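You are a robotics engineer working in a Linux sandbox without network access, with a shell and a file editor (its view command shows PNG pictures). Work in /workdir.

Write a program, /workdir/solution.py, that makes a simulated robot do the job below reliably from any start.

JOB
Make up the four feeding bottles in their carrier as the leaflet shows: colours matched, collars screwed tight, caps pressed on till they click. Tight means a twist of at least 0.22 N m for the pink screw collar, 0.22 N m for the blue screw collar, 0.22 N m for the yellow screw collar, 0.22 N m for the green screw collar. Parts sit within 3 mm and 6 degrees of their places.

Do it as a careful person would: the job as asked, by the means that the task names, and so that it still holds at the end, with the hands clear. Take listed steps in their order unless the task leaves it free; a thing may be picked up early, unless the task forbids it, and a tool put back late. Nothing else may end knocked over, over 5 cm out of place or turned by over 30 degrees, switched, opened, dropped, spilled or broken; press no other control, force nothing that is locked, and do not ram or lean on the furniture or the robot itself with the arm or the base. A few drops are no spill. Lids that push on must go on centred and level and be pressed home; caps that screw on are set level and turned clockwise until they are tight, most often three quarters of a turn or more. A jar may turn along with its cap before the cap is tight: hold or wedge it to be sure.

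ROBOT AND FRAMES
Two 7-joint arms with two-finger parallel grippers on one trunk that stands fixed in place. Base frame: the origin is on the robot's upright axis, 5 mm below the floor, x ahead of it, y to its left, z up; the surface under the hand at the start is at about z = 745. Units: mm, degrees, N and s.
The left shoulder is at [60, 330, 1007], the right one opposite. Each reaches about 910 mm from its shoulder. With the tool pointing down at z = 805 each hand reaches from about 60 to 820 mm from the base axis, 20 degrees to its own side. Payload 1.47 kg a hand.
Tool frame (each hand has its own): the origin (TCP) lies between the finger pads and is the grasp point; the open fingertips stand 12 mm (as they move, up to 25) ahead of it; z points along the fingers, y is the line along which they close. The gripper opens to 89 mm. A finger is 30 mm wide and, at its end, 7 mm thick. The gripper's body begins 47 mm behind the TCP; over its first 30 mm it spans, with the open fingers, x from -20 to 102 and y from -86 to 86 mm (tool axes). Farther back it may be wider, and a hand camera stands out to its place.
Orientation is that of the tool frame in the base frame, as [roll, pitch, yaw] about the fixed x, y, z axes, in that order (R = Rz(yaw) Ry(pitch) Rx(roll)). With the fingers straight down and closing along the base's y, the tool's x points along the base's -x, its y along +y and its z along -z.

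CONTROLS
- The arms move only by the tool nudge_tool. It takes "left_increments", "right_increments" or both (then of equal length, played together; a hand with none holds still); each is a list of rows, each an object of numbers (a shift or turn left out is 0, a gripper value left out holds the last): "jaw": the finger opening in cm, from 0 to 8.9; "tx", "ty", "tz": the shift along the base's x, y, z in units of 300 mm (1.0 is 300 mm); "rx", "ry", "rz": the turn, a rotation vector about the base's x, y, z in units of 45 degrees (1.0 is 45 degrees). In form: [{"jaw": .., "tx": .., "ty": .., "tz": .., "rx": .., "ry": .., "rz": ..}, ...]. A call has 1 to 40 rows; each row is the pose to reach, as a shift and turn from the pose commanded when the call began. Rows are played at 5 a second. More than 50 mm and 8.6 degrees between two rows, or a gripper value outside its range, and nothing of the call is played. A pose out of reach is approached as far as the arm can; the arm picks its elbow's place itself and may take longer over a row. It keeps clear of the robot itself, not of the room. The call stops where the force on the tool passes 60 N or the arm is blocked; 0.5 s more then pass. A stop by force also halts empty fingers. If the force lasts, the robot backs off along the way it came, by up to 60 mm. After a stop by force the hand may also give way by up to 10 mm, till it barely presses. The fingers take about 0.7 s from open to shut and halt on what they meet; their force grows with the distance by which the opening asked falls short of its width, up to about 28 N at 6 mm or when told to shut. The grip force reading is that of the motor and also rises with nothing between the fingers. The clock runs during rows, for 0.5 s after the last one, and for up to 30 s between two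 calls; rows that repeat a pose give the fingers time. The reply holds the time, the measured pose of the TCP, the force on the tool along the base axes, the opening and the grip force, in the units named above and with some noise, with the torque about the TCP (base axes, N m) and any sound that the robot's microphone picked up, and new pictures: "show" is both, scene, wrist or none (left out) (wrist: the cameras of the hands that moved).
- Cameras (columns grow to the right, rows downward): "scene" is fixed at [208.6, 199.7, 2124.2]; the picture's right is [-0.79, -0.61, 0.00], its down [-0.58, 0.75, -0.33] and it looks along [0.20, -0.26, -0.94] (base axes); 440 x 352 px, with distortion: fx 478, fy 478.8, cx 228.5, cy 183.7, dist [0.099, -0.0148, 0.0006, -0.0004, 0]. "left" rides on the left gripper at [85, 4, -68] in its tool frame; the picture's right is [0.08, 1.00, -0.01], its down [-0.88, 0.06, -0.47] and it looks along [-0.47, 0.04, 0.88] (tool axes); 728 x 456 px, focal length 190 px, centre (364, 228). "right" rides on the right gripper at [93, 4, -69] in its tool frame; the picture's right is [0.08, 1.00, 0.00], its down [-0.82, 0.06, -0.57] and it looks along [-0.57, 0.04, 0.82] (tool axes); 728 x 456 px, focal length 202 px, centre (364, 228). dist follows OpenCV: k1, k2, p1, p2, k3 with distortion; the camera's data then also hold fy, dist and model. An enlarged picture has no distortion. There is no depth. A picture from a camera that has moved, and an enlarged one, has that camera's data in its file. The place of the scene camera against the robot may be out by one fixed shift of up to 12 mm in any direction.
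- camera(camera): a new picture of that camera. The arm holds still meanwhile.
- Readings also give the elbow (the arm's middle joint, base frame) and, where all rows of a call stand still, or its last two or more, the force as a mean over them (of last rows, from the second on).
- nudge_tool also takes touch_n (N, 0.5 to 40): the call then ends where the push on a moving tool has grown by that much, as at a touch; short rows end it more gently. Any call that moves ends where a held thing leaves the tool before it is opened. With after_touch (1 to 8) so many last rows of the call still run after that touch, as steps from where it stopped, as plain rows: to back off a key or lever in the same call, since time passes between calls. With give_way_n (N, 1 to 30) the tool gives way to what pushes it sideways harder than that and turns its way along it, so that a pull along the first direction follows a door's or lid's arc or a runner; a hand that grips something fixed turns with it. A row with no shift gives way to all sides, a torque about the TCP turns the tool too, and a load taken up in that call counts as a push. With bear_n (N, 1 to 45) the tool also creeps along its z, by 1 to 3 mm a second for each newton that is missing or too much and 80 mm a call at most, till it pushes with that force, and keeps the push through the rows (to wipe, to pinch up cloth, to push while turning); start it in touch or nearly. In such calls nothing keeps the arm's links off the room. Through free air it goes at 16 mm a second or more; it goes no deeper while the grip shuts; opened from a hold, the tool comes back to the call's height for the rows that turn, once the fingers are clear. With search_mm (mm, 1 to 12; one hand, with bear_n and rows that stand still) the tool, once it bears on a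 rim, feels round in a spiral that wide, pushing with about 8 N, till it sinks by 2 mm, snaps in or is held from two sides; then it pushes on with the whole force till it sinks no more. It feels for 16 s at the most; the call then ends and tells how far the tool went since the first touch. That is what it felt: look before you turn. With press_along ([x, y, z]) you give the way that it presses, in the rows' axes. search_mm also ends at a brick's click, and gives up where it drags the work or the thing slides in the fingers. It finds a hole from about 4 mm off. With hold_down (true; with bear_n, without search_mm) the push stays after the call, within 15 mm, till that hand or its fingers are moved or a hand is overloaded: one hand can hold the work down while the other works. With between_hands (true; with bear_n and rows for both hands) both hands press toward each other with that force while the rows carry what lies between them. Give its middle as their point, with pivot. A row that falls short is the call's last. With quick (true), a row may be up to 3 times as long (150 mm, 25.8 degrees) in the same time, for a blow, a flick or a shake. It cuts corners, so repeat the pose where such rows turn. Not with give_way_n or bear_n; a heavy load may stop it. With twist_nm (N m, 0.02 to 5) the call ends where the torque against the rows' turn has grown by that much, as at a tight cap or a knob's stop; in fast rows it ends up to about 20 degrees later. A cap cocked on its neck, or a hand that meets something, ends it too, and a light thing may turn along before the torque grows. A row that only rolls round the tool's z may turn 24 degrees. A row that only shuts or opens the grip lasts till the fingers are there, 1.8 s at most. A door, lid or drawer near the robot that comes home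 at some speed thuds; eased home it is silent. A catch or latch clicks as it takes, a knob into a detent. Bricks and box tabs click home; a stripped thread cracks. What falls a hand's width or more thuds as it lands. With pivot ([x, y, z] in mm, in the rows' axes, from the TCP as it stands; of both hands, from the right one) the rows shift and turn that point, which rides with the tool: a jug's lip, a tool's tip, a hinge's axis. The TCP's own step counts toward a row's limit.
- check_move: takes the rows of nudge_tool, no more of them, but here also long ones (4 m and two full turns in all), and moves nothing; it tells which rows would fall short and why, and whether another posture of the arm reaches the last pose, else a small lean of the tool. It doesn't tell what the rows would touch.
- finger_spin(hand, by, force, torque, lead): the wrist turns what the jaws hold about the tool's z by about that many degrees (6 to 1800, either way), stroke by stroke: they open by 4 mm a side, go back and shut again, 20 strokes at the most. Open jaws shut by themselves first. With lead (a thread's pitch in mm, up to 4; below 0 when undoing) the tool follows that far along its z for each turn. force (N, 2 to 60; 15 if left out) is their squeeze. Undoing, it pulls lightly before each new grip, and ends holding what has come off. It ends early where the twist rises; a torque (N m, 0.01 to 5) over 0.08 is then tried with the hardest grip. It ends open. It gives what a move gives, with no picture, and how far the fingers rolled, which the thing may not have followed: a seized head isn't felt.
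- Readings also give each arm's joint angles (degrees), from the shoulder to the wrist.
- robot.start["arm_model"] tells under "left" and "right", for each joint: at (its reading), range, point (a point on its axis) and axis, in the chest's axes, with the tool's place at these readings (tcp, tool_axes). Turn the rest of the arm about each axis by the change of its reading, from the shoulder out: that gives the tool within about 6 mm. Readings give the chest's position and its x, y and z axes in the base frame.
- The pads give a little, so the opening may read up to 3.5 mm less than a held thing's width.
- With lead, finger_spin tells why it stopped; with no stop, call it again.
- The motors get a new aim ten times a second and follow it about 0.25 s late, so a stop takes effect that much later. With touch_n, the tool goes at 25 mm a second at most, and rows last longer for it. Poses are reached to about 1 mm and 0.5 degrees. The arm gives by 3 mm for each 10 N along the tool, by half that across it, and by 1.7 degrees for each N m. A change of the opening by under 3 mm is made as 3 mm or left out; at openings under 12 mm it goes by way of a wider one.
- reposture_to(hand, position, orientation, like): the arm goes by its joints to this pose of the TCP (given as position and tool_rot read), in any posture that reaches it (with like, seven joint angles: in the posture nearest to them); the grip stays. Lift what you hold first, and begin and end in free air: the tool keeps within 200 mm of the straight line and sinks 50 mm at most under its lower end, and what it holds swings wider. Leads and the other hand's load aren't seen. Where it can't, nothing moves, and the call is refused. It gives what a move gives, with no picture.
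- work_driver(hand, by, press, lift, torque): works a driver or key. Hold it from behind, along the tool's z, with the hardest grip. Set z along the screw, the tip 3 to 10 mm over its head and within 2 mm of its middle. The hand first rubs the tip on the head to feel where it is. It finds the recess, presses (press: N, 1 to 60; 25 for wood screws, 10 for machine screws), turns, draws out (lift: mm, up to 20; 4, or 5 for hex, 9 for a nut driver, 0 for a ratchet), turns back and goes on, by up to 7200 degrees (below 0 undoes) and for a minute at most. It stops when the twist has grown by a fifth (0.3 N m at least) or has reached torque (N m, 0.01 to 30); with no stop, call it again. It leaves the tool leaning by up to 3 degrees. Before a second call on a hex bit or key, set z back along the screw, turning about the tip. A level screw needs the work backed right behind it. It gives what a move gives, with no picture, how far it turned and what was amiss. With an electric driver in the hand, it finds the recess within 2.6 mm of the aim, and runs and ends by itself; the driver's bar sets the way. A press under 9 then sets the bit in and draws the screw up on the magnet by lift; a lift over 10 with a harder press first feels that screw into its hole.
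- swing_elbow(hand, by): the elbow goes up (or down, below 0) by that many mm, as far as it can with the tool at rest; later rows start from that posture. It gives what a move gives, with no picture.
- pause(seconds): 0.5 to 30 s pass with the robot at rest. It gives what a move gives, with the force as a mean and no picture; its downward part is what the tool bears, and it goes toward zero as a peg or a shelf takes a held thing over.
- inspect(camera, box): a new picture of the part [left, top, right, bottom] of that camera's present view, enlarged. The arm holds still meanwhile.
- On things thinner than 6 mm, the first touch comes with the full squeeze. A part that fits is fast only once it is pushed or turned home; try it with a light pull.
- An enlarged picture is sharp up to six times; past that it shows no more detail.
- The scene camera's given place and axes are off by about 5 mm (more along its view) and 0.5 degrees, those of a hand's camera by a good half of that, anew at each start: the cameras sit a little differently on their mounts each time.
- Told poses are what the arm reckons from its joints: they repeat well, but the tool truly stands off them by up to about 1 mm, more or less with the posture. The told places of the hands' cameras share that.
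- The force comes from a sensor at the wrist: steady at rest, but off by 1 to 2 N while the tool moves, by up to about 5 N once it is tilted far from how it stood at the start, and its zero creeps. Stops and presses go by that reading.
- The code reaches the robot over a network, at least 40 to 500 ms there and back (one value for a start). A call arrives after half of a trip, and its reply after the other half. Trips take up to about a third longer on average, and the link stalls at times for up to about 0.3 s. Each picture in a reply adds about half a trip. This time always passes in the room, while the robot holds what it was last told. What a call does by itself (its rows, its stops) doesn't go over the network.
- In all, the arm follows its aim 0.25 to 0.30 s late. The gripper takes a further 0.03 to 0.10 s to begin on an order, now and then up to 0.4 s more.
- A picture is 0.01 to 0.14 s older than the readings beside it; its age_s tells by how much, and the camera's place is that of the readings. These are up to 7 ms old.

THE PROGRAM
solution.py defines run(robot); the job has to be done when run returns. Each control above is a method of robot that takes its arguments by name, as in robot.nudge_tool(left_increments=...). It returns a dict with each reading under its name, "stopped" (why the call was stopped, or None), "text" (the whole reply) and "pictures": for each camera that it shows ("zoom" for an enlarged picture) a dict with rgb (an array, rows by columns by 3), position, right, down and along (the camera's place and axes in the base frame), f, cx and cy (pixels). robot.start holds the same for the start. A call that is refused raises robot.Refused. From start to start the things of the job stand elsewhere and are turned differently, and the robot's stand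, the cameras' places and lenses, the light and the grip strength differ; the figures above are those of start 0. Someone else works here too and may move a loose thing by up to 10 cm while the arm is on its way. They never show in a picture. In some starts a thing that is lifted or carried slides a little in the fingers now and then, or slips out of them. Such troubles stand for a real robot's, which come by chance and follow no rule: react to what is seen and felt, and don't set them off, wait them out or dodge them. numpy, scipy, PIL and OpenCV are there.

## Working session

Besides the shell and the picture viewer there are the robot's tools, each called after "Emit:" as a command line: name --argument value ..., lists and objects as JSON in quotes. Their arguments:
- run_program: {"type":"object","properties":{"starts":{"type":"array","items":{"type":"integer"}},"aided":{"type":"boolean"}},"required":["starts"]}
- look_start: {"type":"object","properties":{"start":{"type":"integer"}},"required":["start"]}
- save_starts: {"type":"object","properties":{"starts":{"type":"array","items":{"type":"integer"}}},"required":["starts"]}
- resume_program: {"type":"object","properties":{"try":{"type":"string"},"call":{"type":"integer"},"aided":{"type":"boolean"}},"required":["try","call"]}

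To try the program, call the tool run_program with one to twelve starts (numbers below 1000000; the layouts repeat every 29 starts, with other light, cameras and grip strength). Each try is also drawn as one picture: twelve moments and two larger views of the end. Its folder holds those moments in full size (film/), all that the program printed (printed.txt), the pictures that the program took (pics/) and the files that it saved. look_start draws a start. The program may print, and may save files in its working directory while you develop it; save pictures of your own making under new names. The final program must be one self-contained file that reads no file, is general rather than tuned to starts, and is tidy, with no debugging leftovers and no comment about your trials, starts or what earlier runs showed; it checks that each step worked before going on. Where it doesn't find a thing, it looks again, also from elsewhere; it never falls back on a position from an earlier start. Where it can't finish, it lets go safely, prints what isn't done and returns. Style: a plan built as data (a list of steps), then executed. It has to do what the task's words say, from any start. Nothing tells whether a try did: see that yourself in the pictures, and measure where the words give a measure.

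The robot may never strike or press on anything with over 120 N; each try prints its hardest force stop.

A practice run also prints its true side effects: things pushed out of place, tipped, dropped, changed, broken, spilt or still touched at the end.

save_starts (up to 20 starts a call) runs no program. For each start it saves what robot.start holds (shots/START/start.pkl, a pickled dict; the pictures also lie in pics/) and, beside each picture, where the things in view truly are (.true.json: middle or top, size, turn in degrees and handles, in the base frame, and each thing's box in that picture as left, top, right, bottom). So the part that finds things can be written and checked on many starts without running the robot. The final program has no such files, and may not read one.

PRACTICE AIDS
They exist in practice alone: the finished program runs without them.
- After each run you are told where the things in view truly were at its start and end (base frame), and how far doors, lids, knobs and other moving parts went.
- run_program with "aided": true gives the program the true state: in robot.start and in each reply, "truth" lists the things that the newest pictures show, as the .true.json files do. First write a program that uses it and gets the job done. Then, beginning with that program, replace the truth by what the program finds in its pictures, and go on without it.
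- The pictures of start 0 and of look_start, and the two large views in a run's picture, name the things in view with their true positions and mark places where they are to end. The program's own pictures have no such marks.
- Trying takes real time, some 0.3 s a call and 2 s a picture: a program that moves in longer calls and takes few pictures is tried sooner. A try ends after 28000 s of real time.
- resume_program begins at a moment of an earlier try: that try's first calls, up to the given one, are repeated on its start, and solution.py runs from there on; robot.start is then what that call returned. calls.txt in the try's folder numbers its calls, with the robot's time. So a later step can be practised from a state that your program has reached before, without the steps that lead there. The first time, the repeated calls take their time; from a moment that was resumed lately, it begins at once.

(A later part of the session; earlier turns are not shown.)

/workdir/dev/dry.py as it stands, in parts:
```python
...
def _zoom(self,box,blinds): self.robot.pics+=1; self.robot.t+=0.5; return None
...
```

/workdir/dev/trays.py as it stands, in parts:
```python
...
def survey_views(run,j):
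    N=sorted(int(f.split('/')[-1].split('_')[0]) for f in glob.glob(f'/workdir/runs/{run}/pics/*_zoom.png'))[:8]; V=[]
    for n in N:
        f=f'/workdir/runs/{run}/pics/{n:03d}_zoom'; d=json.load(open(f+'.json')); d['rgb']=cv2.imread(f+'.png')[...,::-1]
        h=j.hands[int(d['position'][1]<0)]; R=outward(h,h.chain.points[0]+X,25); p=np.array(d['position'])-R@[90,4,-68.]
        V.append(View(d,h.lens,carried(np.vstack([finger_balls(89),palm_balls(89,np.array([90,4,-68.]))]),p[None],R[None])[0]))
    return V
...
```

Emit:
run_program --starts '[173,136,116,118,119,122,126,129,134,143,161,182]'

```text
start 173: the program ran to its end; ended at 1978 s after 827 calls; force stops 0; side effects: none; picture: runs/038_start173/film.png
truly, at the start (base frame, mm): bottle carrier middle [650.0, 79.0, 764.0], turned 64.0 degrees; pink feeding bottle middle [769.0, 391.0, 803.0], turned -112.0 degrees; vent tube middle [759.0, 308.0, 787.0], turned -101.0 degrees; latex teat middle [604.0, 356.0, 769.0], turned 36.0 degrees; blue feeding bottle middle [751.0, -304.0, 803.0], turned 102.0 degrees; vent tube middle [665.0, 317.0, 787.0], turned -1.0 degrees; latex teat middle [545.0, 336.0, 769.0], turned -92.0 degrees; yellow feeding bottle middle [694.0, 239.0, 803.0], turned -27.0 degrees; vent tube middle [830.0, -242.0, 760.0], turned 3.0 degrees; latex teat middle [642.0, -224.0, 769.0], turned 81.0 degrees; green feeding bottle middle [797.0, -186.0, 803.0], turned 176.0 degrees; vent tube middle [687.0, -279.0, 787.0], turned -139.0 degrees; latex teat middle [577.0, -282.0, 769.0], turned -127.0 degrees; pink screw collar middle [596.0, -191.0, 762.0], turned -166.0 degrees; teat cap middle [679.0, 376.0, 770.0], turned 85.0 degrees; blue screw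 collar middle [560.0, 424.0, 762.0], turned -13.0 degrees
truly, at the end (base frame, mm): bottle carrier middle [610.0, 69.0, 764.0], turned 88.0 degrees; pink feeding bottle middle [566.0, 27.0, 808.0], turned -152.0 degrees; vent tube middle [566.0, 27.0, 837.0], turned -132.0 degrees; latex teat middle [655.0, 110.0, 879.0], turned -13.0 degrees; blue feeding bottle middle [569.0, 114.0, 808.0], turned 143.0 degrees; vent tube middle [651.0, 24.0, 837.0], turned -32.0 degrees; latex teat middle [651.0, 24.0, 879.0], turned -112.0 degrees; yellow feeding bottle middle [651.0, 24.0, 808.0], turned -58.0 degrees; vent tube middle [655.0, 110.0, 837.0], turned 118.0 degrees; latex teat middle [566.0, 27.0, 879.0], turned -170.0 degrees; green feeding bottle middle [655.0, 110.0, 808.0], turned -148.0 degrees; vent tube middle [569.0, 114.0, 837.0], turned -102.0 degrees; latex teat middle [569.0, 113.0, 879.0], turned -68.0 degrees; pink screw collar middle [566.0, 27.0, 860.0], turned -44.0 degrees; teat cap middle [655.0, 110.0, 883.0], turned 66.0 degrees; blue screw collar middle [569.0, 114.0, 860.0], turned 71.0 degrees
All four bottles are made up.

start 136: the program ran to its end; ended at 1717 s after 727 calls; force stops 0; side effects: none; picture: runs/038_start136/film.png
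truly, at the start (base frame, mm): bottle carrier middle [539.0, -152.0, 749.0], turned -98.0 degrees; pink feeding bottle middle [835.0, -451.0, 784.0], turned -90.0 degrees; vent tube middle [683.0, 117.0, 771.0], turned -154.0 degrees; latex teat middle [564.0, 127.0, 753.0], turned -93.0 degrees; blue feeding bottle middle [691.0, 34.0, 788.0], turned 108.0 degrees; vent tube middle [631.0, 71.0, 771.0], turned 40.0 degrees; latex teat middle [479.0, 103.0, 753.0], turned -90.0 degrees; yellow feeding bottle middle [683.0, 204.0, 788.0], turned -81.0 degrees; vent tube middle [684.0, -348.0, 747.0], turned -40.0 degrees; latex teat middle [485.0, -412.0, 753.0], turned -6.0 degrees; green feeding bottle middle [581.0, -538.0, 788.0], turned 75.0 degrees; vent tube middle [573.0, -470.0, 771.0], turned 104.0 degrees; latex teat middle [430.0, -438.0, 753.0], turned -130.0 degrees; pink screw collar middle [531.0, -326.0, 746.0], turned -83.0 degrees; teat cap middle [618.0, 167.0, 755.0], turned -122.0 degrees; blue screw collar middle [569.0, 233.0, 746.0], turned -31.0 degrees
truly, at the end (base frame, mm): bottle carrier middle [539.0, -152.0, 749.0], turned -99.0 degrees; pink feeding bottle middle [588.0, -116.0, 793.0], turned -61.0 degrees; vent tube middle [502.0, -102.0, 823.0], turned -174.0 degrees; latex teat middle [502.0, -102.0, 865.0], turned -132.0 degrees; blue feeding bottle middle [576.0, -202.0, 793.0], turned 85.0 degrees; vent tube middle [576.0, -202.0, 823.0], turned 6.0 degrees; latex teat middle [488.0, -189.0, 865.0], turned -62.0 degrees; yellow feeding bottle middle [502.0, -102.0, 793.0], turned -111.0 degrees; vent tube middle [488.0, -189.0, 823.0], turned -128.0 degrees; latex teat middle [577.0, -202.0, 865.0], turned 61.0 degrees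; green feeding bottle middle [488.0, -189.0, 793.0], turned 135.0 degrees; vent tube middle [588.0, -116.0, 823.0], turned 143.0 degrees; latex teat middle [588.0, -116.0, 865.0], turned -110.0 degrees; pink screw collar middle [588.0, -116.0, 846.0], turned 141.0 degrees; teat cap middle [502.0, -102.0, 870.0], turned -152.0 degrees; blue screw collar middle [576.0, -202.0, 846.0], turned 147.0 degrees
All four bottles are made up.

start 116: the program ran to its end; ended at 1789 s after 778 calls; force stops 0; side effects: none; picture: runs/038_start116/film.png
truly, at the start (base frame, mm): bottle carrier middle [597.0, -92.0, 764.0], turned -107.0 degrees; pink feeding bottle middle [685.0, 91.0, 808.0], turned 176.0 degrees; vent tube middle [678.0, 184.0, 790.0], turned -57.0 degrees; latex teat middle [547.0, 180.0, 770.0], turned 160.0 degrees; blue feeding bottle middle [642.0, -289.0, 808.0], turned -137.0 degrees; vent tube middle [628.0, 132.0, 790.0], turned -80.0 degrees; latex teat middle [468.0, 119.0, 770.0], turned -125.0 degrees; yellow feeding bottle middle [686.0, 255.0, 808.0], turned 19.0 degrees; vent tube middle [657.0, -408.0, 764.0], turned -23.0 degrees; latex teat middle [519.0, -357.0, 770.0], turned 152.0 degrees; green feeding bottle middle [631.0, -509.0, 808.0], turned 166.0 degrees; vent tube middle [569.0, -410.0, 790.0], turned 117.0 degrees; latex teat middle [403.0, -407.0, 770.0], turned -157.0 degrees; pink screw collar middle [529.0, -291.0, 762.0], turned -56.0 degrees; teat cap middle [616.0, 210.0, 771.0], turned -95.0 degrees; blue screw collar middle [531.0, 276.0, 762.0], turned 90.0 degrees
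truly, at the end (base frame, mm): bottle carrier middle [598.0, -91.0, 764.0], turned -107.0 degrees; pink feeding bottle middle [659.0, -58.0, 815.0], turned 164.0 degrees; vent tube middle [536.0, -124.0, 848.0], turned -87.0 degrees; latex teat middle [565.0, -30.0, 896.0], turned -180.0 degrees; blue feeding bottle middle [630.0, -152.0, 815.0], turned -118.0 degrees; vent tube middle [565.0, -30.0, 848.0], turned -100.0 degrees; latex teat middle [658.0, -58.0, 896.0], turned -108.0 degrees; yellow feeding bottle middle [565.0, -30.0, 815.0], turned 30.0 degrees; vent tube middle [658.0, -58.0, 848.0], turned 117.0 degrees; latex teat middle [630.0, -152.0, 896.0], turned -150.0 degrees; green feeding bottle middle [536.0, -124.0, 815.0], turned -157.0 degrees; vent tube middle [631.0, -152.0, 848.0], turned 147.0 degrees; latex teat middle [536.0, -124.0, 896.0], turned -127.0 degrees; pink screw collar middle [659.0, -58.0, 873.0], turned -142.0 degrees; teat cap middle [565.0, -30.0, 900.0], turned -105.0 degrees; blue screw collar middle [630.0, -152.0, 873.0], turned -44.0 degrees
put on the teats: the fingers missed the teat
All four bottles are made up.

start 118: the program ran to its end; ended at 1521 s after 740 calls; force stops 0; side effects: none; picture: runs/038_start118/film.png
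truly, at the start (base frame, mm): bottle carrier middle [527.0, 11.0, 749.0], turned -97.0 degrees; pink feeding bottle middle [494.0, -359.0, 790.0], turned -173.0 degrees; vent tube middle [632.0, 283.0, 773.0], turned -14.0 degrees; latex teat middle [482.0, 314.0, 754.0], turned -91.0 degrees; blue feeding bottle middle [531.0, -170.0, 790.0], turned 158.0 degrees; vent tube middle [571.0, 250.0, 773.0], turned -23.0 degrees; latex teat middle [426.0, 270.0, 754.0], turned 67.0 degrees; yellow feeding bottle middle [637.0, 398.0, 790.0], turned 133.0 degrees; vent tube middle [535.0, -279.0, 749.0], turned -43.0 degrees; latex teat middle [378.0, -269.0, 754.0], turned -67.0 degrees; green feeding bottle middle [641.0, 217.0, 790.0], turned 49.0 degrees; vent tube middle [438.0, -289.0, 773.0], turned -16.0 degrees; latex teat middle [312.0, -265.0, 754.0], turned -75.0 degrees; pink screw collar middle [315.0, -196.0, 746.0], turned 18.0 degrees; teat cap middle [581.0, 322.0, 755.0], turned -4.0 degrees; blue screw collar middle [431.0, 381.0, 746.0], turned -103.0 degrees
truly, at the end (base frame, mm): bottle carrier middle [527.0, 11.0, 749.0], turned -97.0 degrees; pink feeding bottle middle [579.0, 50.0, 796.0], turned -134.0 degrees; vent tube middle [579.0, 50.0, 828.0], turned -44.0 degrees; latex teat middle [569.0, -41.0, 873.0], turned -160.0 degrees; blue feeding bottle middle [569.0, -41.0, 796.0], turned 169.0 degrees; vent tube middle [569.0, -41.0, 828.0], turned -49.0 degrees; latex teat middle [488.0, 63.0, 873.0], turned 36.0 degrees; yellow feeding bottle middle [488.0, 63.0, 796.0], turned 92.0 degrees; vent tube middle [477.0, -29.0, 828.0], turned -160.0 degrees; latex teat middle [579.0, 50.0, 873.0], turned -48.0 degrees; green feeding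 bottle middle [476.0, -29.0, 796.0], turned 49.0 degrees; vent tube middle [488.0, 63.0, 828.0], turned 13.0 degrees; latex teat middle [476.0, -29.0, 873.0], turned -56.0 degrees; pink screw collar middle [579.0, 50.0, 852.0], turned -107.0 degrees; teat cap middle [579.0, 50.0, 878.0], turned -74.0 degrees; blue screw collar middle [568.0, -41.0, 852.0], turned 114.0 degrees
All four bottles are made up.

start 119: the program ran to its end; ended at 1466 s after 758 calls; force stops 0; side effects: none; picture: runs/038_start119/film.png
truly, at the start (base frame, mm): bottle carrier middle [555.0, 88.0, 759.0], turned 70.0 degrees; pink feeding bottle middle [572.0, 320.0, 799.0], turned -135.0 degrees; vent tube middle [599.0, 386.0, 782.0], turned 156.0 degrees; latex teat middle [453.0, 414.0, 764.0], turned 112.0 degrees; blue feeding bottle middle [582.0, -287.0, 799.0], turned 28.0 degrees; vent tube middle [496.0, 350.0, 782.0], turned 23.0 degrees; latex teat middle [388.0, 378.0, 764.0], turned -91.0 degrees; yellow feeding bottle middle [582.0, -126.0, 799.0], turned -135.0 degrees; vent tube middle [668.0, -223.0, 755.0], turned 165.0 degrees; latex teat middle [458.0, -197.0, 764.0], turned 18.0 degrees; green feeding bottle middle [600.0, 460.0, 799.0], turned -51.0 degrees; vent tube middle [516.0, -243.0, 782.0], turned 57.0 degrees; latex teat middle [381.0, -233.0, 764.0], turned 98.0 degrees; pink screw collar middle [395.0, 454.0, 757.0], turned -146.0 degrees; teat cap middle [533.0, 435.0, 765.0], turned 161.0 degrees; blue screw collar middle [385.0, -150.0, 757.0], turned -23.0 degrees
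truly, at the end (base frame, mm): bottle carrier middle [556.0, 88.0, 759.0], turned 70.0 degrees; pink feeding bottle middle [500.0, 62.0, 804.0], turned 156.0 degrees; vent tube middle [582.0, 32.0, 834.0], turned 116.0 degrees; latex teat middle [582.0, 32.0, 878.0], turned 60.0 degrees; blue feeding bottle middle [530.0, 145.0, 804.0], turned 68.0 degrees; vent tube middle [530.0, 145.0, 834.0], turned 3.0 degrees; latex teat middle [499.0, 62.0, 878.0], turned -122.0 degrees; yellow feeding bottle middle [582.0, 32.0, 804.0], turned -114.0 degrees; vent tube middle [613.0, 114.0, 834.0], turned 134.0 degrees; latex teat middle [613.0, 114.0, 878.0], turned 46.0 degrees; green feeding bottle middle [613.0, 114.0, 804.0], turned -71.0 degrees; vent tube middle [500.0, 62.0, 834.0], turned 88.0 degrees; latex teat middle [530.0, 145.0, 878.0], turned 89.0 degrees; pink screw collar middle [500.0, 62.0, 858.0], turned 82.0 degrees; teat cap middle [613.0, 114.0, 882.0], turned 135.0 degrees; blue screw collar middle [530.0, 145.0, 858.0], turned -133.0 degrees
All four bottles are made up.

start 122: the program ran to its end; ended at 1451 s after 751 calls; force stops 0; side effects: none; picture: runs/038_start122/film.png
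truly, at the start (base frame, mm): bottle carrier middle [537.0, 56.0, 758.0], turned -85.0 degrees; pink feeding bottle middle [649.0, -120.0, 801.0], turned 176.0 degrees; vent tube middle [690.0, 281.0, 756.0], turned -121.0 degrees; latex teat middle [501.0, 319.0, 763.0], turned -12.0 degrees; blue feeding bottle middle [616.0, 426.0, 801.0], turned 2.0 degrees; vent tube middle [554.0, 295.0, 783.0], turned 93.0 degrees; latex teat middle [440.0, 248.0, 763.0], turned -150.0 degrees; yellow feeding bottle middle [670.0, -286.0, 801.0], turned 135.0 degrees; vent tube middle [738.0, -171.0, 754.0], turned 79.0 degrees; latex teat middle [524.0, -230.0, 763.0], turned 64.0 degrees; green feeding bottle middle [633.0, 233.0, 801.0], turned -175.0 degrees; vent tube middle [599.0, -265.0, 783.0], turned -109.0 degrees; latex teat middle [469.0, -272.0, 763.0], turned -177.0 degrees; pink screw collar middle [440.0, -212.0, 755.0], turned -71.0 degrees; teat cap middle [558.0, 374.0, 765.0], turned 179.0 degrees; blue screw collar middle [433.0, 334.0, 755.0], turned -5.0 degrees
truly, at the end (base frame, mm): bottle carrier middle [537.0, 56.0, 758.0], turned -85.0 degrees; pink feeding bottle middle [580.0, 109.0, 808.0], turned -156.0 degrees; vent tube middle [485.0, 100.0, 840.0], turned -18.0 degrees; latex teat middle [589.0, 13.0, 888.0], turned -42.0 degrees; blue feeding bottle middle [590.0, 13.0, 808.0], turned -38.0 degrees; vent tube middle [494.0, 4.0, 840.0], turned 53.0 degrees; latex teat middle [581.0, 110.0, 888.0], turned -161.0 degrees; yellow feeding bottle middle [485.0, 101.0, 808.0], turned -175.0 degrees; vent tube middle [580.0, 110.0, 840.0], turned -149.0 degrees; latex teat middle [494.0, 4.0, 888.0], turned 72.0 degrees; green feeding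 bottle middle [494.0, 3.0, 808.0], turned 154.0 degrees; vent tube middle [590.0, 13.0, 840.0], turned -89.0 degrees; latex teat middle [486.0, 101.0, 888.0], turned -87.0 degrees; pink screw collar middle [580.0, 109.0, 866.0], turned 166.0 degrees; teat cap middle [590.0, 13.0, 892.0], turned 140.0 degrees; blue screw collar middle [590.0, 13.0, 866.0], turned -149.0 degrees
All four bottles are made up.

start 126: the program ran to its end; ended at 1913 s after 830 calls; force stops 0; side effects: none; picture: runs/038_start126/film.png
truly, at the start (base frame, mm): bottle carrier middle [509.0, -66.0, 765.0], turned -1.0 degrees; pink feeding bottle middle [750.0, -300.0, 802.0], turned 102.0 degrees; vent tube middle [588.0, 189.0, 789.0], turned 38.0 degrees; latex teat middle [473.0, 206.0, 770.0], turned 89.0 degrees; blue feeding bottle middle [617.0, 282.0, 806.0], turned -35.0 degrees; vent tube middle [521.0, 167.0, 789.0], turned -91.0 degrees; latex teat middle [380.0, 175.0, 770.0], turned -44.0 degrees; yellow feeding bottle middle [524.0, -409.0, 806.0], turned 14.0 degrees; vent tube middle [534.0, -335.0, 765.0], turned 97.0 degrees; latex teat middle [379.0, -312.0, 770.0], turned -170.0 degrees; green feeding bottle middle [577.0, 115.0, 806.0], turned 162.0 degrees; vent tube middle [458.0, -349.0, 789.0], turned -37.0 degrees; latex teat middle [318.0, -341.0, 770.0], turned -4.0 degrees; pink screw collar middle [334.0, -271.0, 762.0], turned -83.0 degrees; teat cap middle [529.0, 253.0, 771.0], turned -116.0 degrees; blue screw collar middle [380.0, -218.0, 762.0], turned 91.0 degrees
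truly, at the end (base frame, mm): bottle carrier middle [509.0, -66.0, 765.0], turned -1.0 degrees; pink feeding bottle middle [464.0, -19.0, 812.0], turned -121.0 degrees; vent tube middle [556.0, -113.0, 844.0], turned 92.0 degrees; latex teat middle [556.0, -113.0, 889.0], turned 50.0 degrees; blue feeding bottle middle [556.0, -21.0, 812.0], turned -75.0 degrees; vent tube middle [463.0, -19.0, 844.0], turned -110.0 degrees; latex teat middle [555.0, -21.0, 889.0], turned -25.0 degrees; yellow feeding bottle middle [462.0, -112.0, 812.0], turned 59.0 degrees; vent tube middle [556.0, -20.0, 844.0], turned 150.0 degrees; latex teat middle [464.0, -19.0, 889.0], turned -108.0 degrees; green feeding bottle middle [555.0, -113.0, 812.0], turned 132.0 degrees; vent tube middle [463.0, -112.0, 844.0], turned -8.0 degrees; latex teat middle [463.0, -112.0, 889.0], turned 25.0 degrees; pink screw collar middle [464.0, -19.0, 868.0], turned -3.0 degrees; teat cap middle [464.0, -19.0, 894.0], turned -145.0 degrees; blue screw collar middle [556.0, -21.0, 868.0], turned -105.0 degrees
stand the bottles in their pockets: the bottle slipped out of the right hand
All four bottles are made up.

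start 129: the program ran to its end; ended at 1851 s after 780 calls; force stops 0; side effects: none; picture: runs/038_start129/film.png
truly, at the start (base frame, mm): bottle carrier middle [466.0, -15.0, 755.0], turned -115.0 degrees; pink feeding bottle middle [516.0, 202.0, 794.0], turned 147.0 degrees; vent tube middle [579.0, 298.0, 753.0], turned -50.0 degrees; latex teat middle [398.0, 317.0, 760.0], turned 117.0 degrees; blue feeding bottle middle [539.0, -358.0, 794.0], turned 104.0 degrees; vent tube middle [463.0, 277.0, 778.0], turned 79.0 degrees; latex teat middle [353.0, 256.0, 760.0], turned 65.0 degrees; yellow feeding bottle middle [544.0, -227.0, 794.0], turned -117.0 degrees; vent tube middle [646.0, -301.0, 752.0], turned -4.0 degrees; latex teat middle [401.0, -292.0, 760.0], turned 6.0 degrees; green feeding bottle middle [527.0, 392.0, 794.0], turned 52.0 degrees; vent tube middle [473.0, -314.0, 778.0], turned -142.0 degrees; latex teat middle [334.0, -308.0, 760.0], turned -65.0 degrees; pink screw collar middle [369.0, -243.0, 753.0], turned 145.0 degrees; teat cap middle [482.0, 336.0, 762.0], turned 39.0 degrees; blue screw collar middle [339.0, 334.0, 753.0], turned -50.0 degrees
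truly, at the end (base frame, mm): bottle carrier middle [462.0, -10.0, 755.0], turned -114.0 degrees; pink feeding bottle middle [519.0, 11.0, 800.0], turned 127.0 degrees; vent tube middle [441.0, 48.0, 829.0], turned -20.0 degrees; latex teat middle [484.0, -68.0, 872.0], turned 93.0 degrees; blue feeding bottle middle [484.0, -68.0, 800.0], turned 136.0 degrees; vent tube middle [484.0, -68.0, 829.0], turned 46.0 degrees; latex teat middle [519.0, 11.0, 872.0], turned 42.0 degrees; yellow feeding bottle middle [440.0, 47.0, 800.0], turned -88.0 degrees; vent tube middle [405.0, -32.0, 829.0], turned -79.0 degrees; latex teat middle [440.0, 47.0, 872.0], turned 86.0 degrees; green feeding bottle middle [404.0, -32.0, 800.0], turned -7.0 degrees; vent tube middle [519.0, 11.0, 829.0], turned -102.0 degrees; latex teat middle [404.0, -32.0, 872.0], turned -15.0 degrees; pink screw collar middle [519.0, 11.0, 852.0], turned -123.0 degrees; teat cap middle [484.0, -68.0, 876.0], turned -11.0 degrees; blue screw collar middle [484.0, -68.0, 852.0], turned 43.0 degrees
All four bottles are made up.

start 134: the program ran to its end; ended at 1544 s after 786 calls; force stops 0; side effects: none; picture: runs/038_start134/film.png
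truly, at the start (base frame, mm): bottle carrier middle [440.0, 109.0, 753.0], turned 18.0 degrees; pink feeding bottle middle [454.0, 546.0, 791.0], turned -41.0 degrees; vent tube middle [492.0, 440.0, 753.0], turned 136.0 degrees; latex teat middle [348.0, 397.0, 757.0], turned 66.0 degrees; blue feeding bottle middle [539.0, -242.0, 791.0], turned -137.0 degrees; vent tube middle [432.0, 380.0, 775.0], turned 159.0 degrees; latex teat middle [305.0, 335.0, 757.0], turned 38.0 degrees; yellow feeding bottle middle [498.0, -64.0, 791.0], turned -129.0 degrees; vent tube middle [716.0, -73.0, 749.0], turned 11.0 degrees; latex teat middle [412.0, -211.0, 757.0], turned 124.0 degrees; green feeding bottle middle [497.0, 378.0, 791.0], turned -53.0 degrees; vent tube middle [483.0, -221.0, 775.0], turned -21.0 degrees; latex teat middle [369.0, -259.0, 757.0], turned -159.0 degrees; pink screw collar middle [332.0, -178.0, 750.0], turned 79.0 degrees; teat cap middle [413.0, 477.0, 759.0], turned -60.0 degrees; blue screw collar middle [374.0, -123.0, 750.0], turned 85.0 degrees
truly, at the end (base frame, mm): bottle carrier middle [441.0, 109.0, 753.0], turned 18.0 degrees; pink feeding bottle middle [386.0, 136.0, 797.0], turned -101.0 degrees; vent tube middle [496.0, 80.0, 826.0], turned -11.0 degrees; latex teat middle [413.0, 55.0, 868.0], turned 17.0 degrees; blue feeding bottle middle [469.0, 164.0, 797.0], turned -90.0 degrees; vent tube middle [387.0, 136.0, 826.0], turned 119.0 degrees; latex teat middle [387.0, 136.0, 868.0], turned 19.0 degrees; yellow feeding bottle middle [413.0, 54.0, 797.0], turned -108.0 degrees; vent tube middle [413.0, 55.0, 826.0], turned -86.0 degrees; latex teat middle [496.0, 80.0, 868.0], turned 100.0 degrees; green feeding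 bottle middle [496.0, 80.0, 797.0], turned -94.0 degrees; vent tube middle [469.0, 164.0, 826.0], turned 15.0 degrees; latex teat middle [469.0, 164.0, 868.0], turned -112.0 degrees; pink screw collar middle [386.0, 136.0, 849.0], turned 179.0 degrees; teat cap middle [469.0, 164.0, 873.0], turned -100.0 degrees; blue screw collar middle [469.0, 164.0, 849.0], turned -146.0 degrees
All four bottles are made up.

start 143: the program ran to its end; ended at 1691 s after 812 calls; force stops 0; side effects: none; picture: runs/038_start143/film.png
truly, at the start (base frame, mm): bottle carrier middle [605.0, 4.0, 758.0], turned 63.0 degrees; pink feeding bottle middle [737.0, -182.0, 798.0], turned 102.0 degrees; vent tube middle [667.0, 305.0, 781.0], turned 150.0 degrees; latex teat middle [532.0, 272.0, 763.0], turned -142.0 degrees; blue feeding bottle middle [784.0, -342.0, 798.0], turned 164.0 degrees; vent tube middle [587.0, 265.0, 781.0], turned 59.0 degrees; latex teat middle [459.0, 224.0, 763.0], turned 151.0 degrees; yellow feeding bottle middle [656.0, 214.0, 798.0], turned 123.0 degrees; vent tube middle [806.0, -257.0, 756.0], turned -81.0 degrees; latex teat middle [633.0, -331.0, 763.0], turned -38.0 degrees; green feeding bottle middle [619.0, 402.0, 798.0], turned 142.0 degrees; vent tube middle [691.0, -322.0, 781.0], turned -115.0 degrees; latex teat middle [556.0, -362.0, 763.0], turned -5.0 degrees; pink screw collar middle [596.0, -225.0, 756.0], turned -68.0 degrees; teat cap middle [574.0, 338.0, 764.0], turned -155.0 degrees; blue screw collar middle [467.0, 307.0, 756.0], turned -110.0 degrees
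truly, at the end (base frame, mm): bottle carrier middle [524.0, -50.0, 758.0], turned 66.0 degrees; pink feeding bottle middle [464.0, -72.0, 804.0], turned 123.0 degrees; vent tube middle [502.0, 9.0, 834.0], turned 110.0 degrees; latex teat middle [464.0, -72.0, 878.0], turned -122.0 degrees; blue feeding bottle middle [501.0, 9.0, 804.0], turned -157.0 degrees; vent tube middle [464.0, -72.0, 834.0], turned 20.0 degrees; latex teat middle [501.0, 9.0, 878.0], turned 100.0 degrees; yellow feeding bottle middle [546.0, -108.0, 804.0], turned 82.0 degrees; vent tube middle [583.0, -27.0, 834.0], turned -117.0 degrees; latex teat middle [583.0, -27.0, 878.0], turned 32.0 degrees; green feeding bottle middle [584.0, -27.0, 804.0], turned 91.0 degrees; vent tube middle [546.0, -109.0, 834.0], turned -96.0 degrees; latex teat middle [546.0, -109.0, 878.0], turned 5.0 degrees; pink screw collar middle [464.0, -72.0, 858.0], turned -165.0 degrees; teat cap middle [501.0, 9.0, 882.0], turned 165.0 degrees; blue screw collar middle [501.0, 9.0, 858.0], turned 22.0 degrees
find the carrier and the parts: the carrier is not where it was seen
put in the vent tubes: the tube needs another grip
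All four bottles are made up.

start 161: the program ran to its end; ended at 1958 s after 919 calls; force stops 0; side effects: none; picture: runs/038_start161/film.png
truly, at the start (base frame, mm): bottle carrier middle [695.0, -58.0, 752.0], turned 7.0 degrees; pink feeding bottle middle [730.0, 104.0, 794.0], turned 49.0 degrees; vent tube middle [784.0, 213.0, 752.0], turned -17.0 degrees; latex teat middle [614.0, 248.0, 757.0], turned -45.0 degrees; blue feeding bottle middle [708.0, -247.0, 794.0], turned 67.0 degrees; vent tube middle [678.0, 175.0, 776.0], turned -46.0 degrees; latex teat middle [555.0, 258.0, 757.0], turned -56.0 degrees; yellow feeding bottle middle [691.0, -403.0, 794.0], turned 104.0 degrees; vent tube middle [760.0, -322.0, 753.0], turned 80.0 degrees; latex teat middle [551.0, -329.0, 757.0], turned 23.0 degrees; green feeding bottle middle [792.0, 299.0, 794.0], turned -158.0 degrees; vent tube middle [607.0, -365.0, 776.0], turned 127.0 degrees; latex teat middle [503.0, -373.0, 757.0], turned 126.0 degrees; pink screw collar middle [556.0, -268.0, 750.0], turned 59.0 degrees; teat cap middle [720.0, 260.0, 759.0], turned -45.0 degrees; blue screw collar middle [495.0, -303.0, 750.0], turned -47.0 degrees
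truly, at the end (base frame, mm): bottle carrier middle [652.0, -48.0, 752.0], turned 1.0 degrees; pink feeding bottle middle [604.0, -3.0, 800.0], turned 34.0 degrees; vent tube middle [607.0, -96.0, 831.0], turned -33.0 degrees; latex teat middle [697.0, -1.0, 877.0], turned -64.0 degrees; blue feeding bottle middle [697.0, -1.0, 800.0], turned 96.0 degrees; vent tube middle [699.0, -92.0, 831.0], turned -58.0 degrees; latex teat middle [604.0, -3.0, 877.0], turned -80.0 degrees; yellow feeding bottle middle [607.0, -96.0, 800.0], turned 175.0 degrees; vent tube middle [603.0, -3.0, 831.0], turned 145.0 degrees; latex teat middle [607.0, -96.0, 877.0], turned 107.0 degrees; green feeding bottle middle [699.0, -93.0, 800.0], turned 158.0 degrees; vent tube middle [698.0, 0.0, 831.0], turned 156.0 degrees; latex teat middle [699.0, -92.0, 877.0], turned 166.0 degrees; pink screw collar middle [604.0, -3.0, 856.0], turned 172.0 degrees; teat cap middle [697.0, -1.0, 881.0], turned -65.0 degrees; blue screw collar middle [697.0, -1.0, 856.0], turned 70.0 degrees
put in the vent tubes: the yellow pocket is not as it was left
All four bottles are made up.

start 182: the program ran to its end; ended at 1645 s after 797 calls; force stops 0; side effects: none; picture: runs/038_start182/film.png
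truly, at the start (base frame, mm): bottle carrier middle [610.0, -1.0, 754.0], turned 101.0 degrees; pink feeding bottle middle [652.0, 204.0, 796.0], turned -87.0 degrees; vent tube middle [742.0, 291.0, 752.0], turned -77.0 degrees; latex teat middle [570.0, 334.0, 759.0], turned 166.0 degrees; blue feeding bottle middle [703.0, 403.0, 796.0], turned -72.0 degrees; vent tube middle [618.0, 301.0, 779.0], turned 6.0 degrees; latex teat middle [472.0, 316.0, 759.0], turned 126.0 degrees; yellow feeding bottle middle [659.0, -339.0, 796.0], turned 169.0 degrees; vent tube middle [805.0, -239.0, 750.0], turned 28.0 degrees; latex teat middle [492.0, -273.0, 759.0], turned -55.0 degrees; green feeding bottle middle [637.0, -170.0, 796.0], turned 149.0 degrees; vent tube middle [561.0, -317.0, 779.0], turned -67.0 degrees; latex teat middle [428.0, -305.0, 759.0], turned -81.0 degrees; pink screw collar middle [424.0, -228.0, 751.0], turned -124.0 degrees; teat cap middle [623.0, 372.0, 761.0], turned -94.0 degrees; blue screw collar middle [512.0, -198.0, 751.0], turned -34.0 degrees
truly, at the end (base frame, mm): bottle carrier middle [608.0, 1.0, 754.0], turned 101.0 degrees; pink feeding bottle middle [571.0, -54.0, 802.0], turned -115.0 degrees; vent tube middle [570.0, -54.0, 834.0], turned -29.0 degrees; latex teat middle [646.0, 55.0, 880.0], turned 126.0 degrees; blue feeding bottle middle [553.0, 39.0, 802.0], turned -112.0 degrees; vent tube middle [554.0, 40.0, 834.0], turned -20.0 degrees; latex teat middle [554.0, 40.0, 880.0], turned 125.0 degrees; yellow feeding bottle middle [663.0, -38.0, 802.0], turned -160.0 degrees; vent tube middle [646.0, 55.0, 834.0], turned 121.0 degrees; latex teat middle [663.0, -38.0, 880.0], turned -55.0 degrees; green feeding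 bottle middle [646.0, 55.0, 802.0], turned 178.0 degrees; vent tube middle [663.0, -38.0, 834.0], turned -48.0 degrees; latex teat middle [570.0, -55.0, 880.0], turned -51.0 degrees; pink screw collar middle [571.0, -54.0, 859.0], turned -13.0 degrees; teat cap middle [646.0, 55.0, 885.0], turned -114.0 degrees; blue screw collar middle [553.0, 39.0, 859.0], turned 97.0 degrees
All four bottles are made up.
```

```bash
cd /workdir; for d in runs/038_*; do cmp -s $d/solution.py solution.py && echo -n "same " || echo -n "DIFF "; done; echo; ls runs/038_start143 runs/038_start143/film; ls runs/038_start143/pics | tail -4; head -c 600 runs/038_start143/calls.txt; cat runs/038_start143/film/*.json 2>/dev/null | head -c 600
```

```text
same same same same same same same same same same same same 
runs/038_start143:
calls.txt
film
film.png
pics
printed.txt
solution.py

runs/038_start143/film:
00_0s.png
01_34s.png
02_94s.png
03_153s.png
04_265s.png
05_403s.png
06_625s.png
07_859s.png
08_1057s.png
09_1236s.png
10_1523s.png
11_1691s.png
859_zoom.json
859_zoom.png
871_zoom.json
871_zoom.png
1 1.2 s nudge_tool
2 5.2 s reposture_to
3 7.1 s nudge_tool
4 11.4 s reposture_to
5 14.1 s nudge_tool
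6 14.3 s inspect
7 16.9 s nudge_tool
8 17.1 s inspect
9 19.9 s nudge_tool
10 20.1 s inspect
11 22.7 s nudge_tool
12 22.9 s inspect
13 25.6 s nudge_tool
14 28.3 s nudge_tool
15 28.4 s inspect
16 31.1 s nudge_tool
17 31.2 s inspect
18 34.1 s nudge_tool
19 34.2 s inspect
20 36.9 s nudge_tool
21 37.0 s inspect
22 39.7 s nudge_tool
23 51.4 s nudge_tool
24 52.6 s pause
25 52.7 s inspect
26 57.1 s nudge_tool
27 58.3 s pause
28 58.5 s inspect
29 62.9 s nudge_tool
30 64.4 s swing_elbow
31 65.6 s pause
3
```

View /workdir/runs/038_start143/film.png

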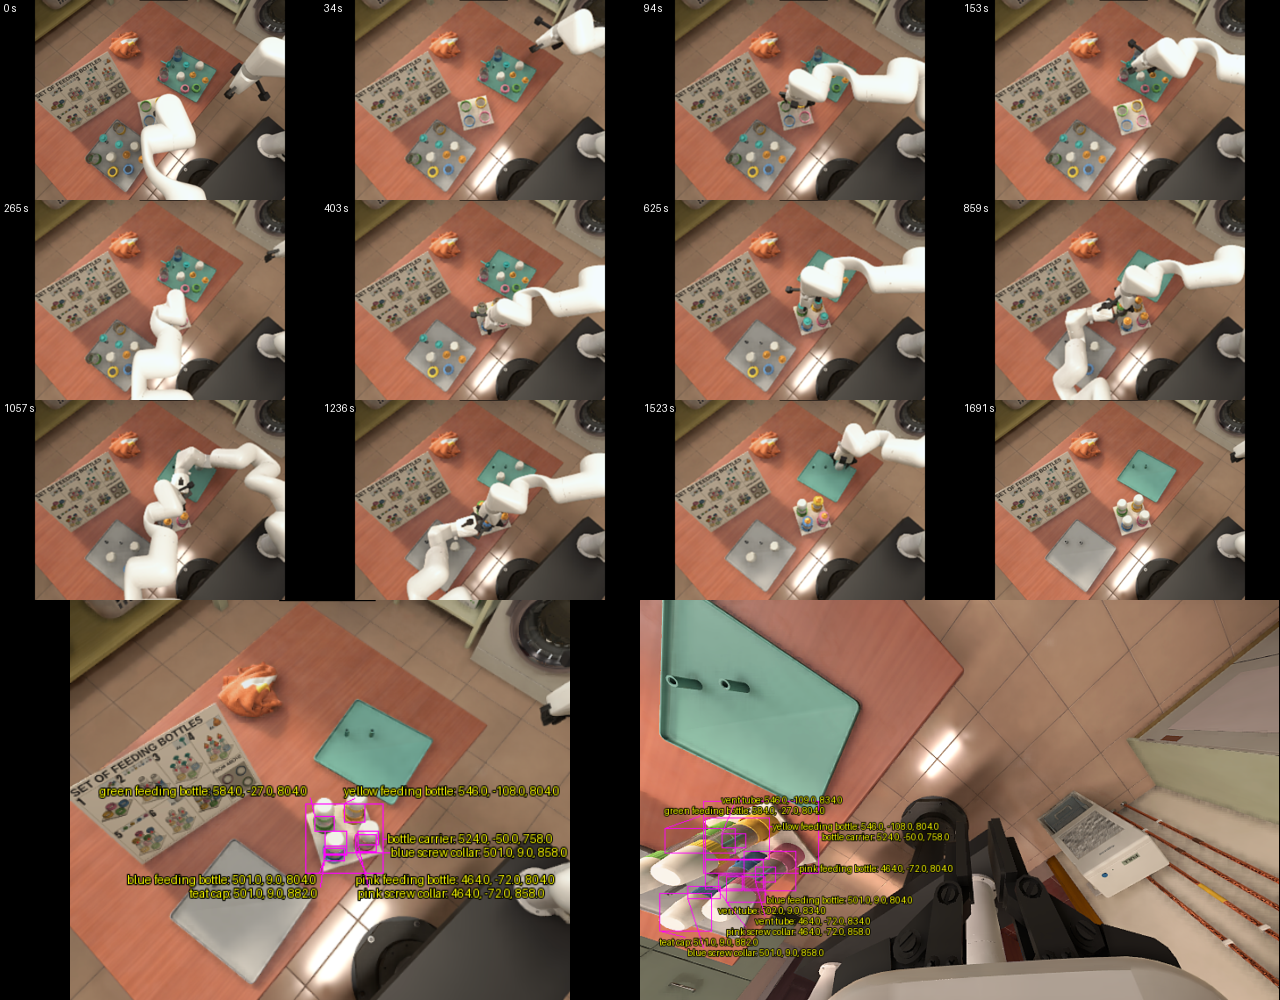

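```bash
cd /workdir && python3 - <<'EOF'
import glob,cv2,numpy as np
A,B=[],[]
for d in sorted(glob.glob('runs/038_*')):
    z=max(glob.glob(d+'/pics/*_zoom.png'),key=lambda f:int(f.split('/')[-1].split('_')[0]))
    a=cv2.resize(cv2.imread(z),(500,313),interpolation=cv2.INTER_AREA)
    b=cv2.imread(sorted(glob.glob(d+'/film/*.png'))[-1]); b=cv2.resize(b,(400,int(400*b.shape[0]/b.shape[1])),interpolation=cv2.INTER_AREA)
    for im in (a,b): cv2.putText(im,d.split('start')[1],(6,24),0,0.8,(0,0,255),2)
    A.append(a);B.append(b)
cv2.imwrite('pics/end_close.png',np.vstack([np.hstack(A[i:i+3]) for i in range(0,12,3)]))
cv2.imwrite('pics/end_scene.png',np.vstack([np.hstack(B[i:i+4]) for i in range(0,12,4)]))
EOF
```

```text
(no output)
```

View /workdir/pics/end_close.png

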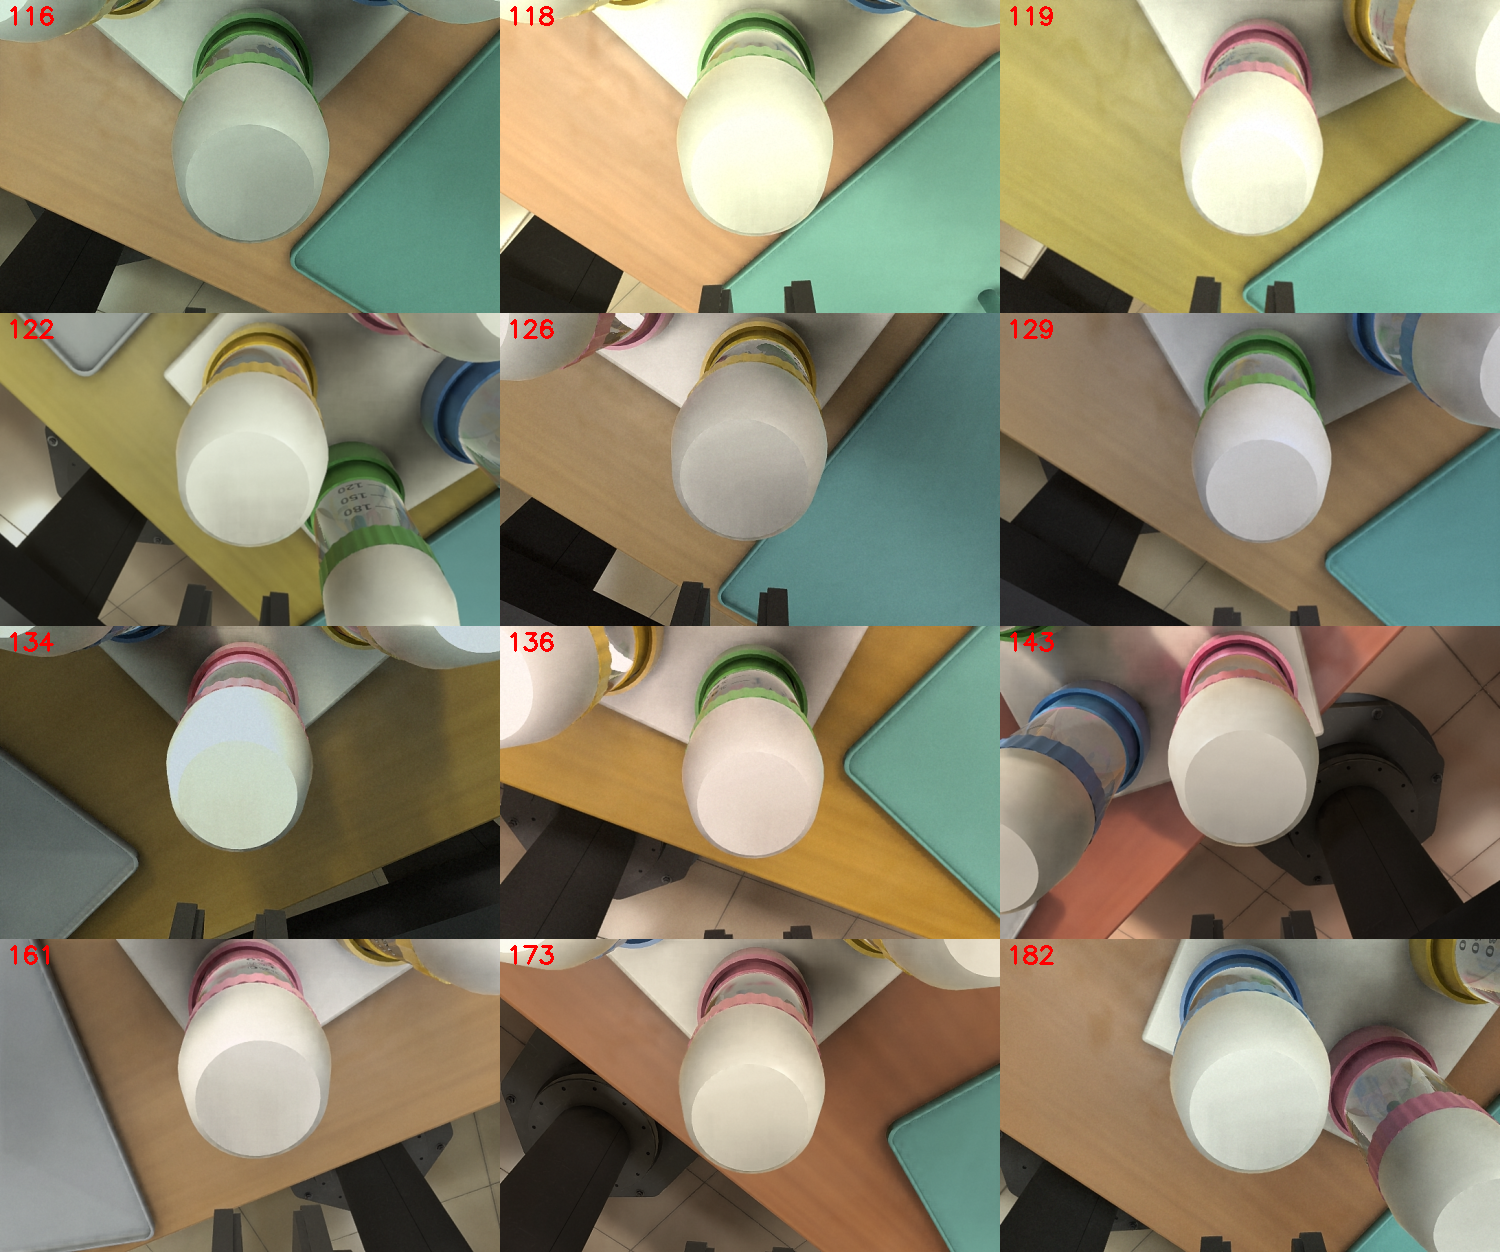

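View /workdir/pics/end_scene.png

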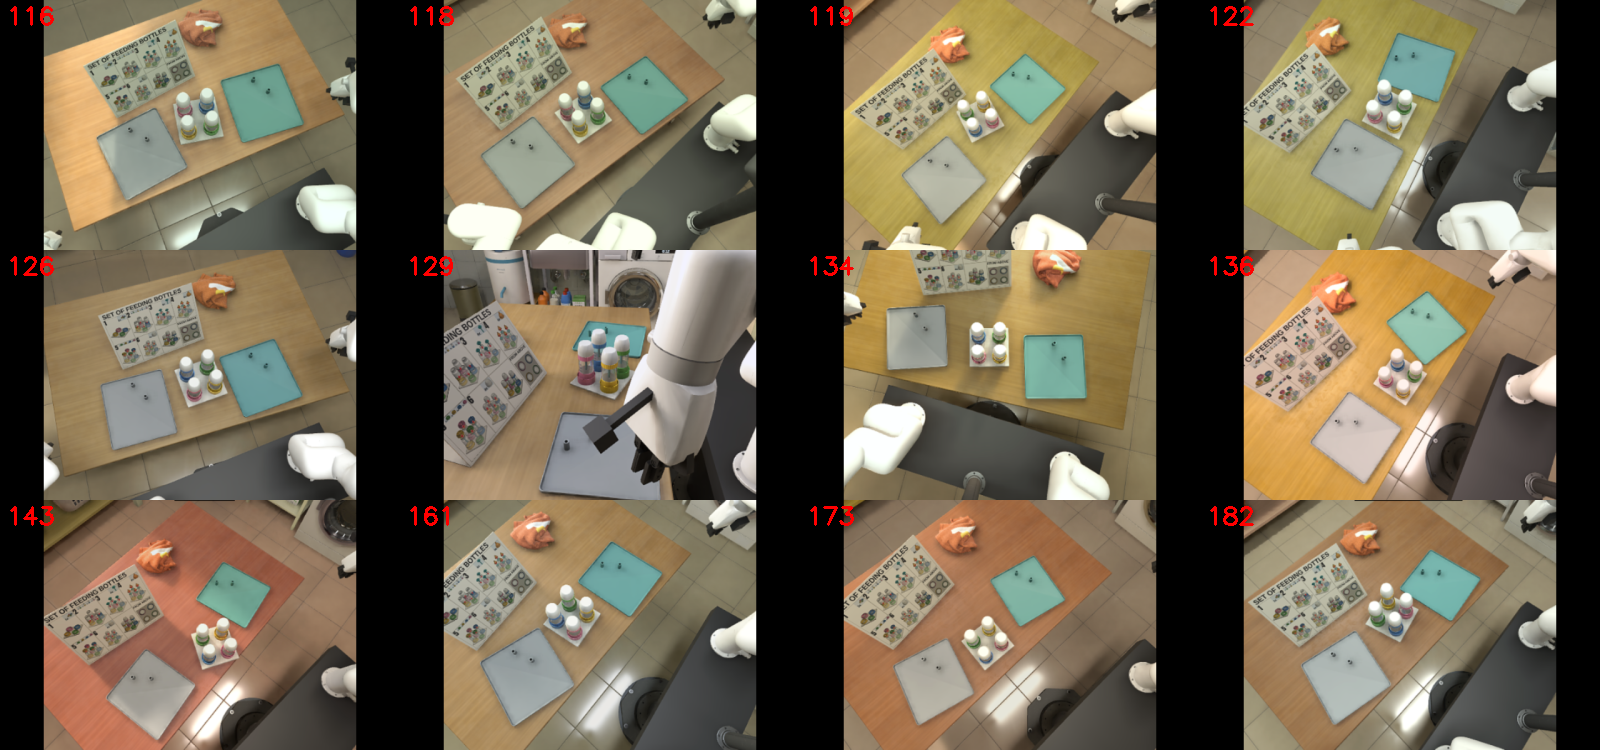

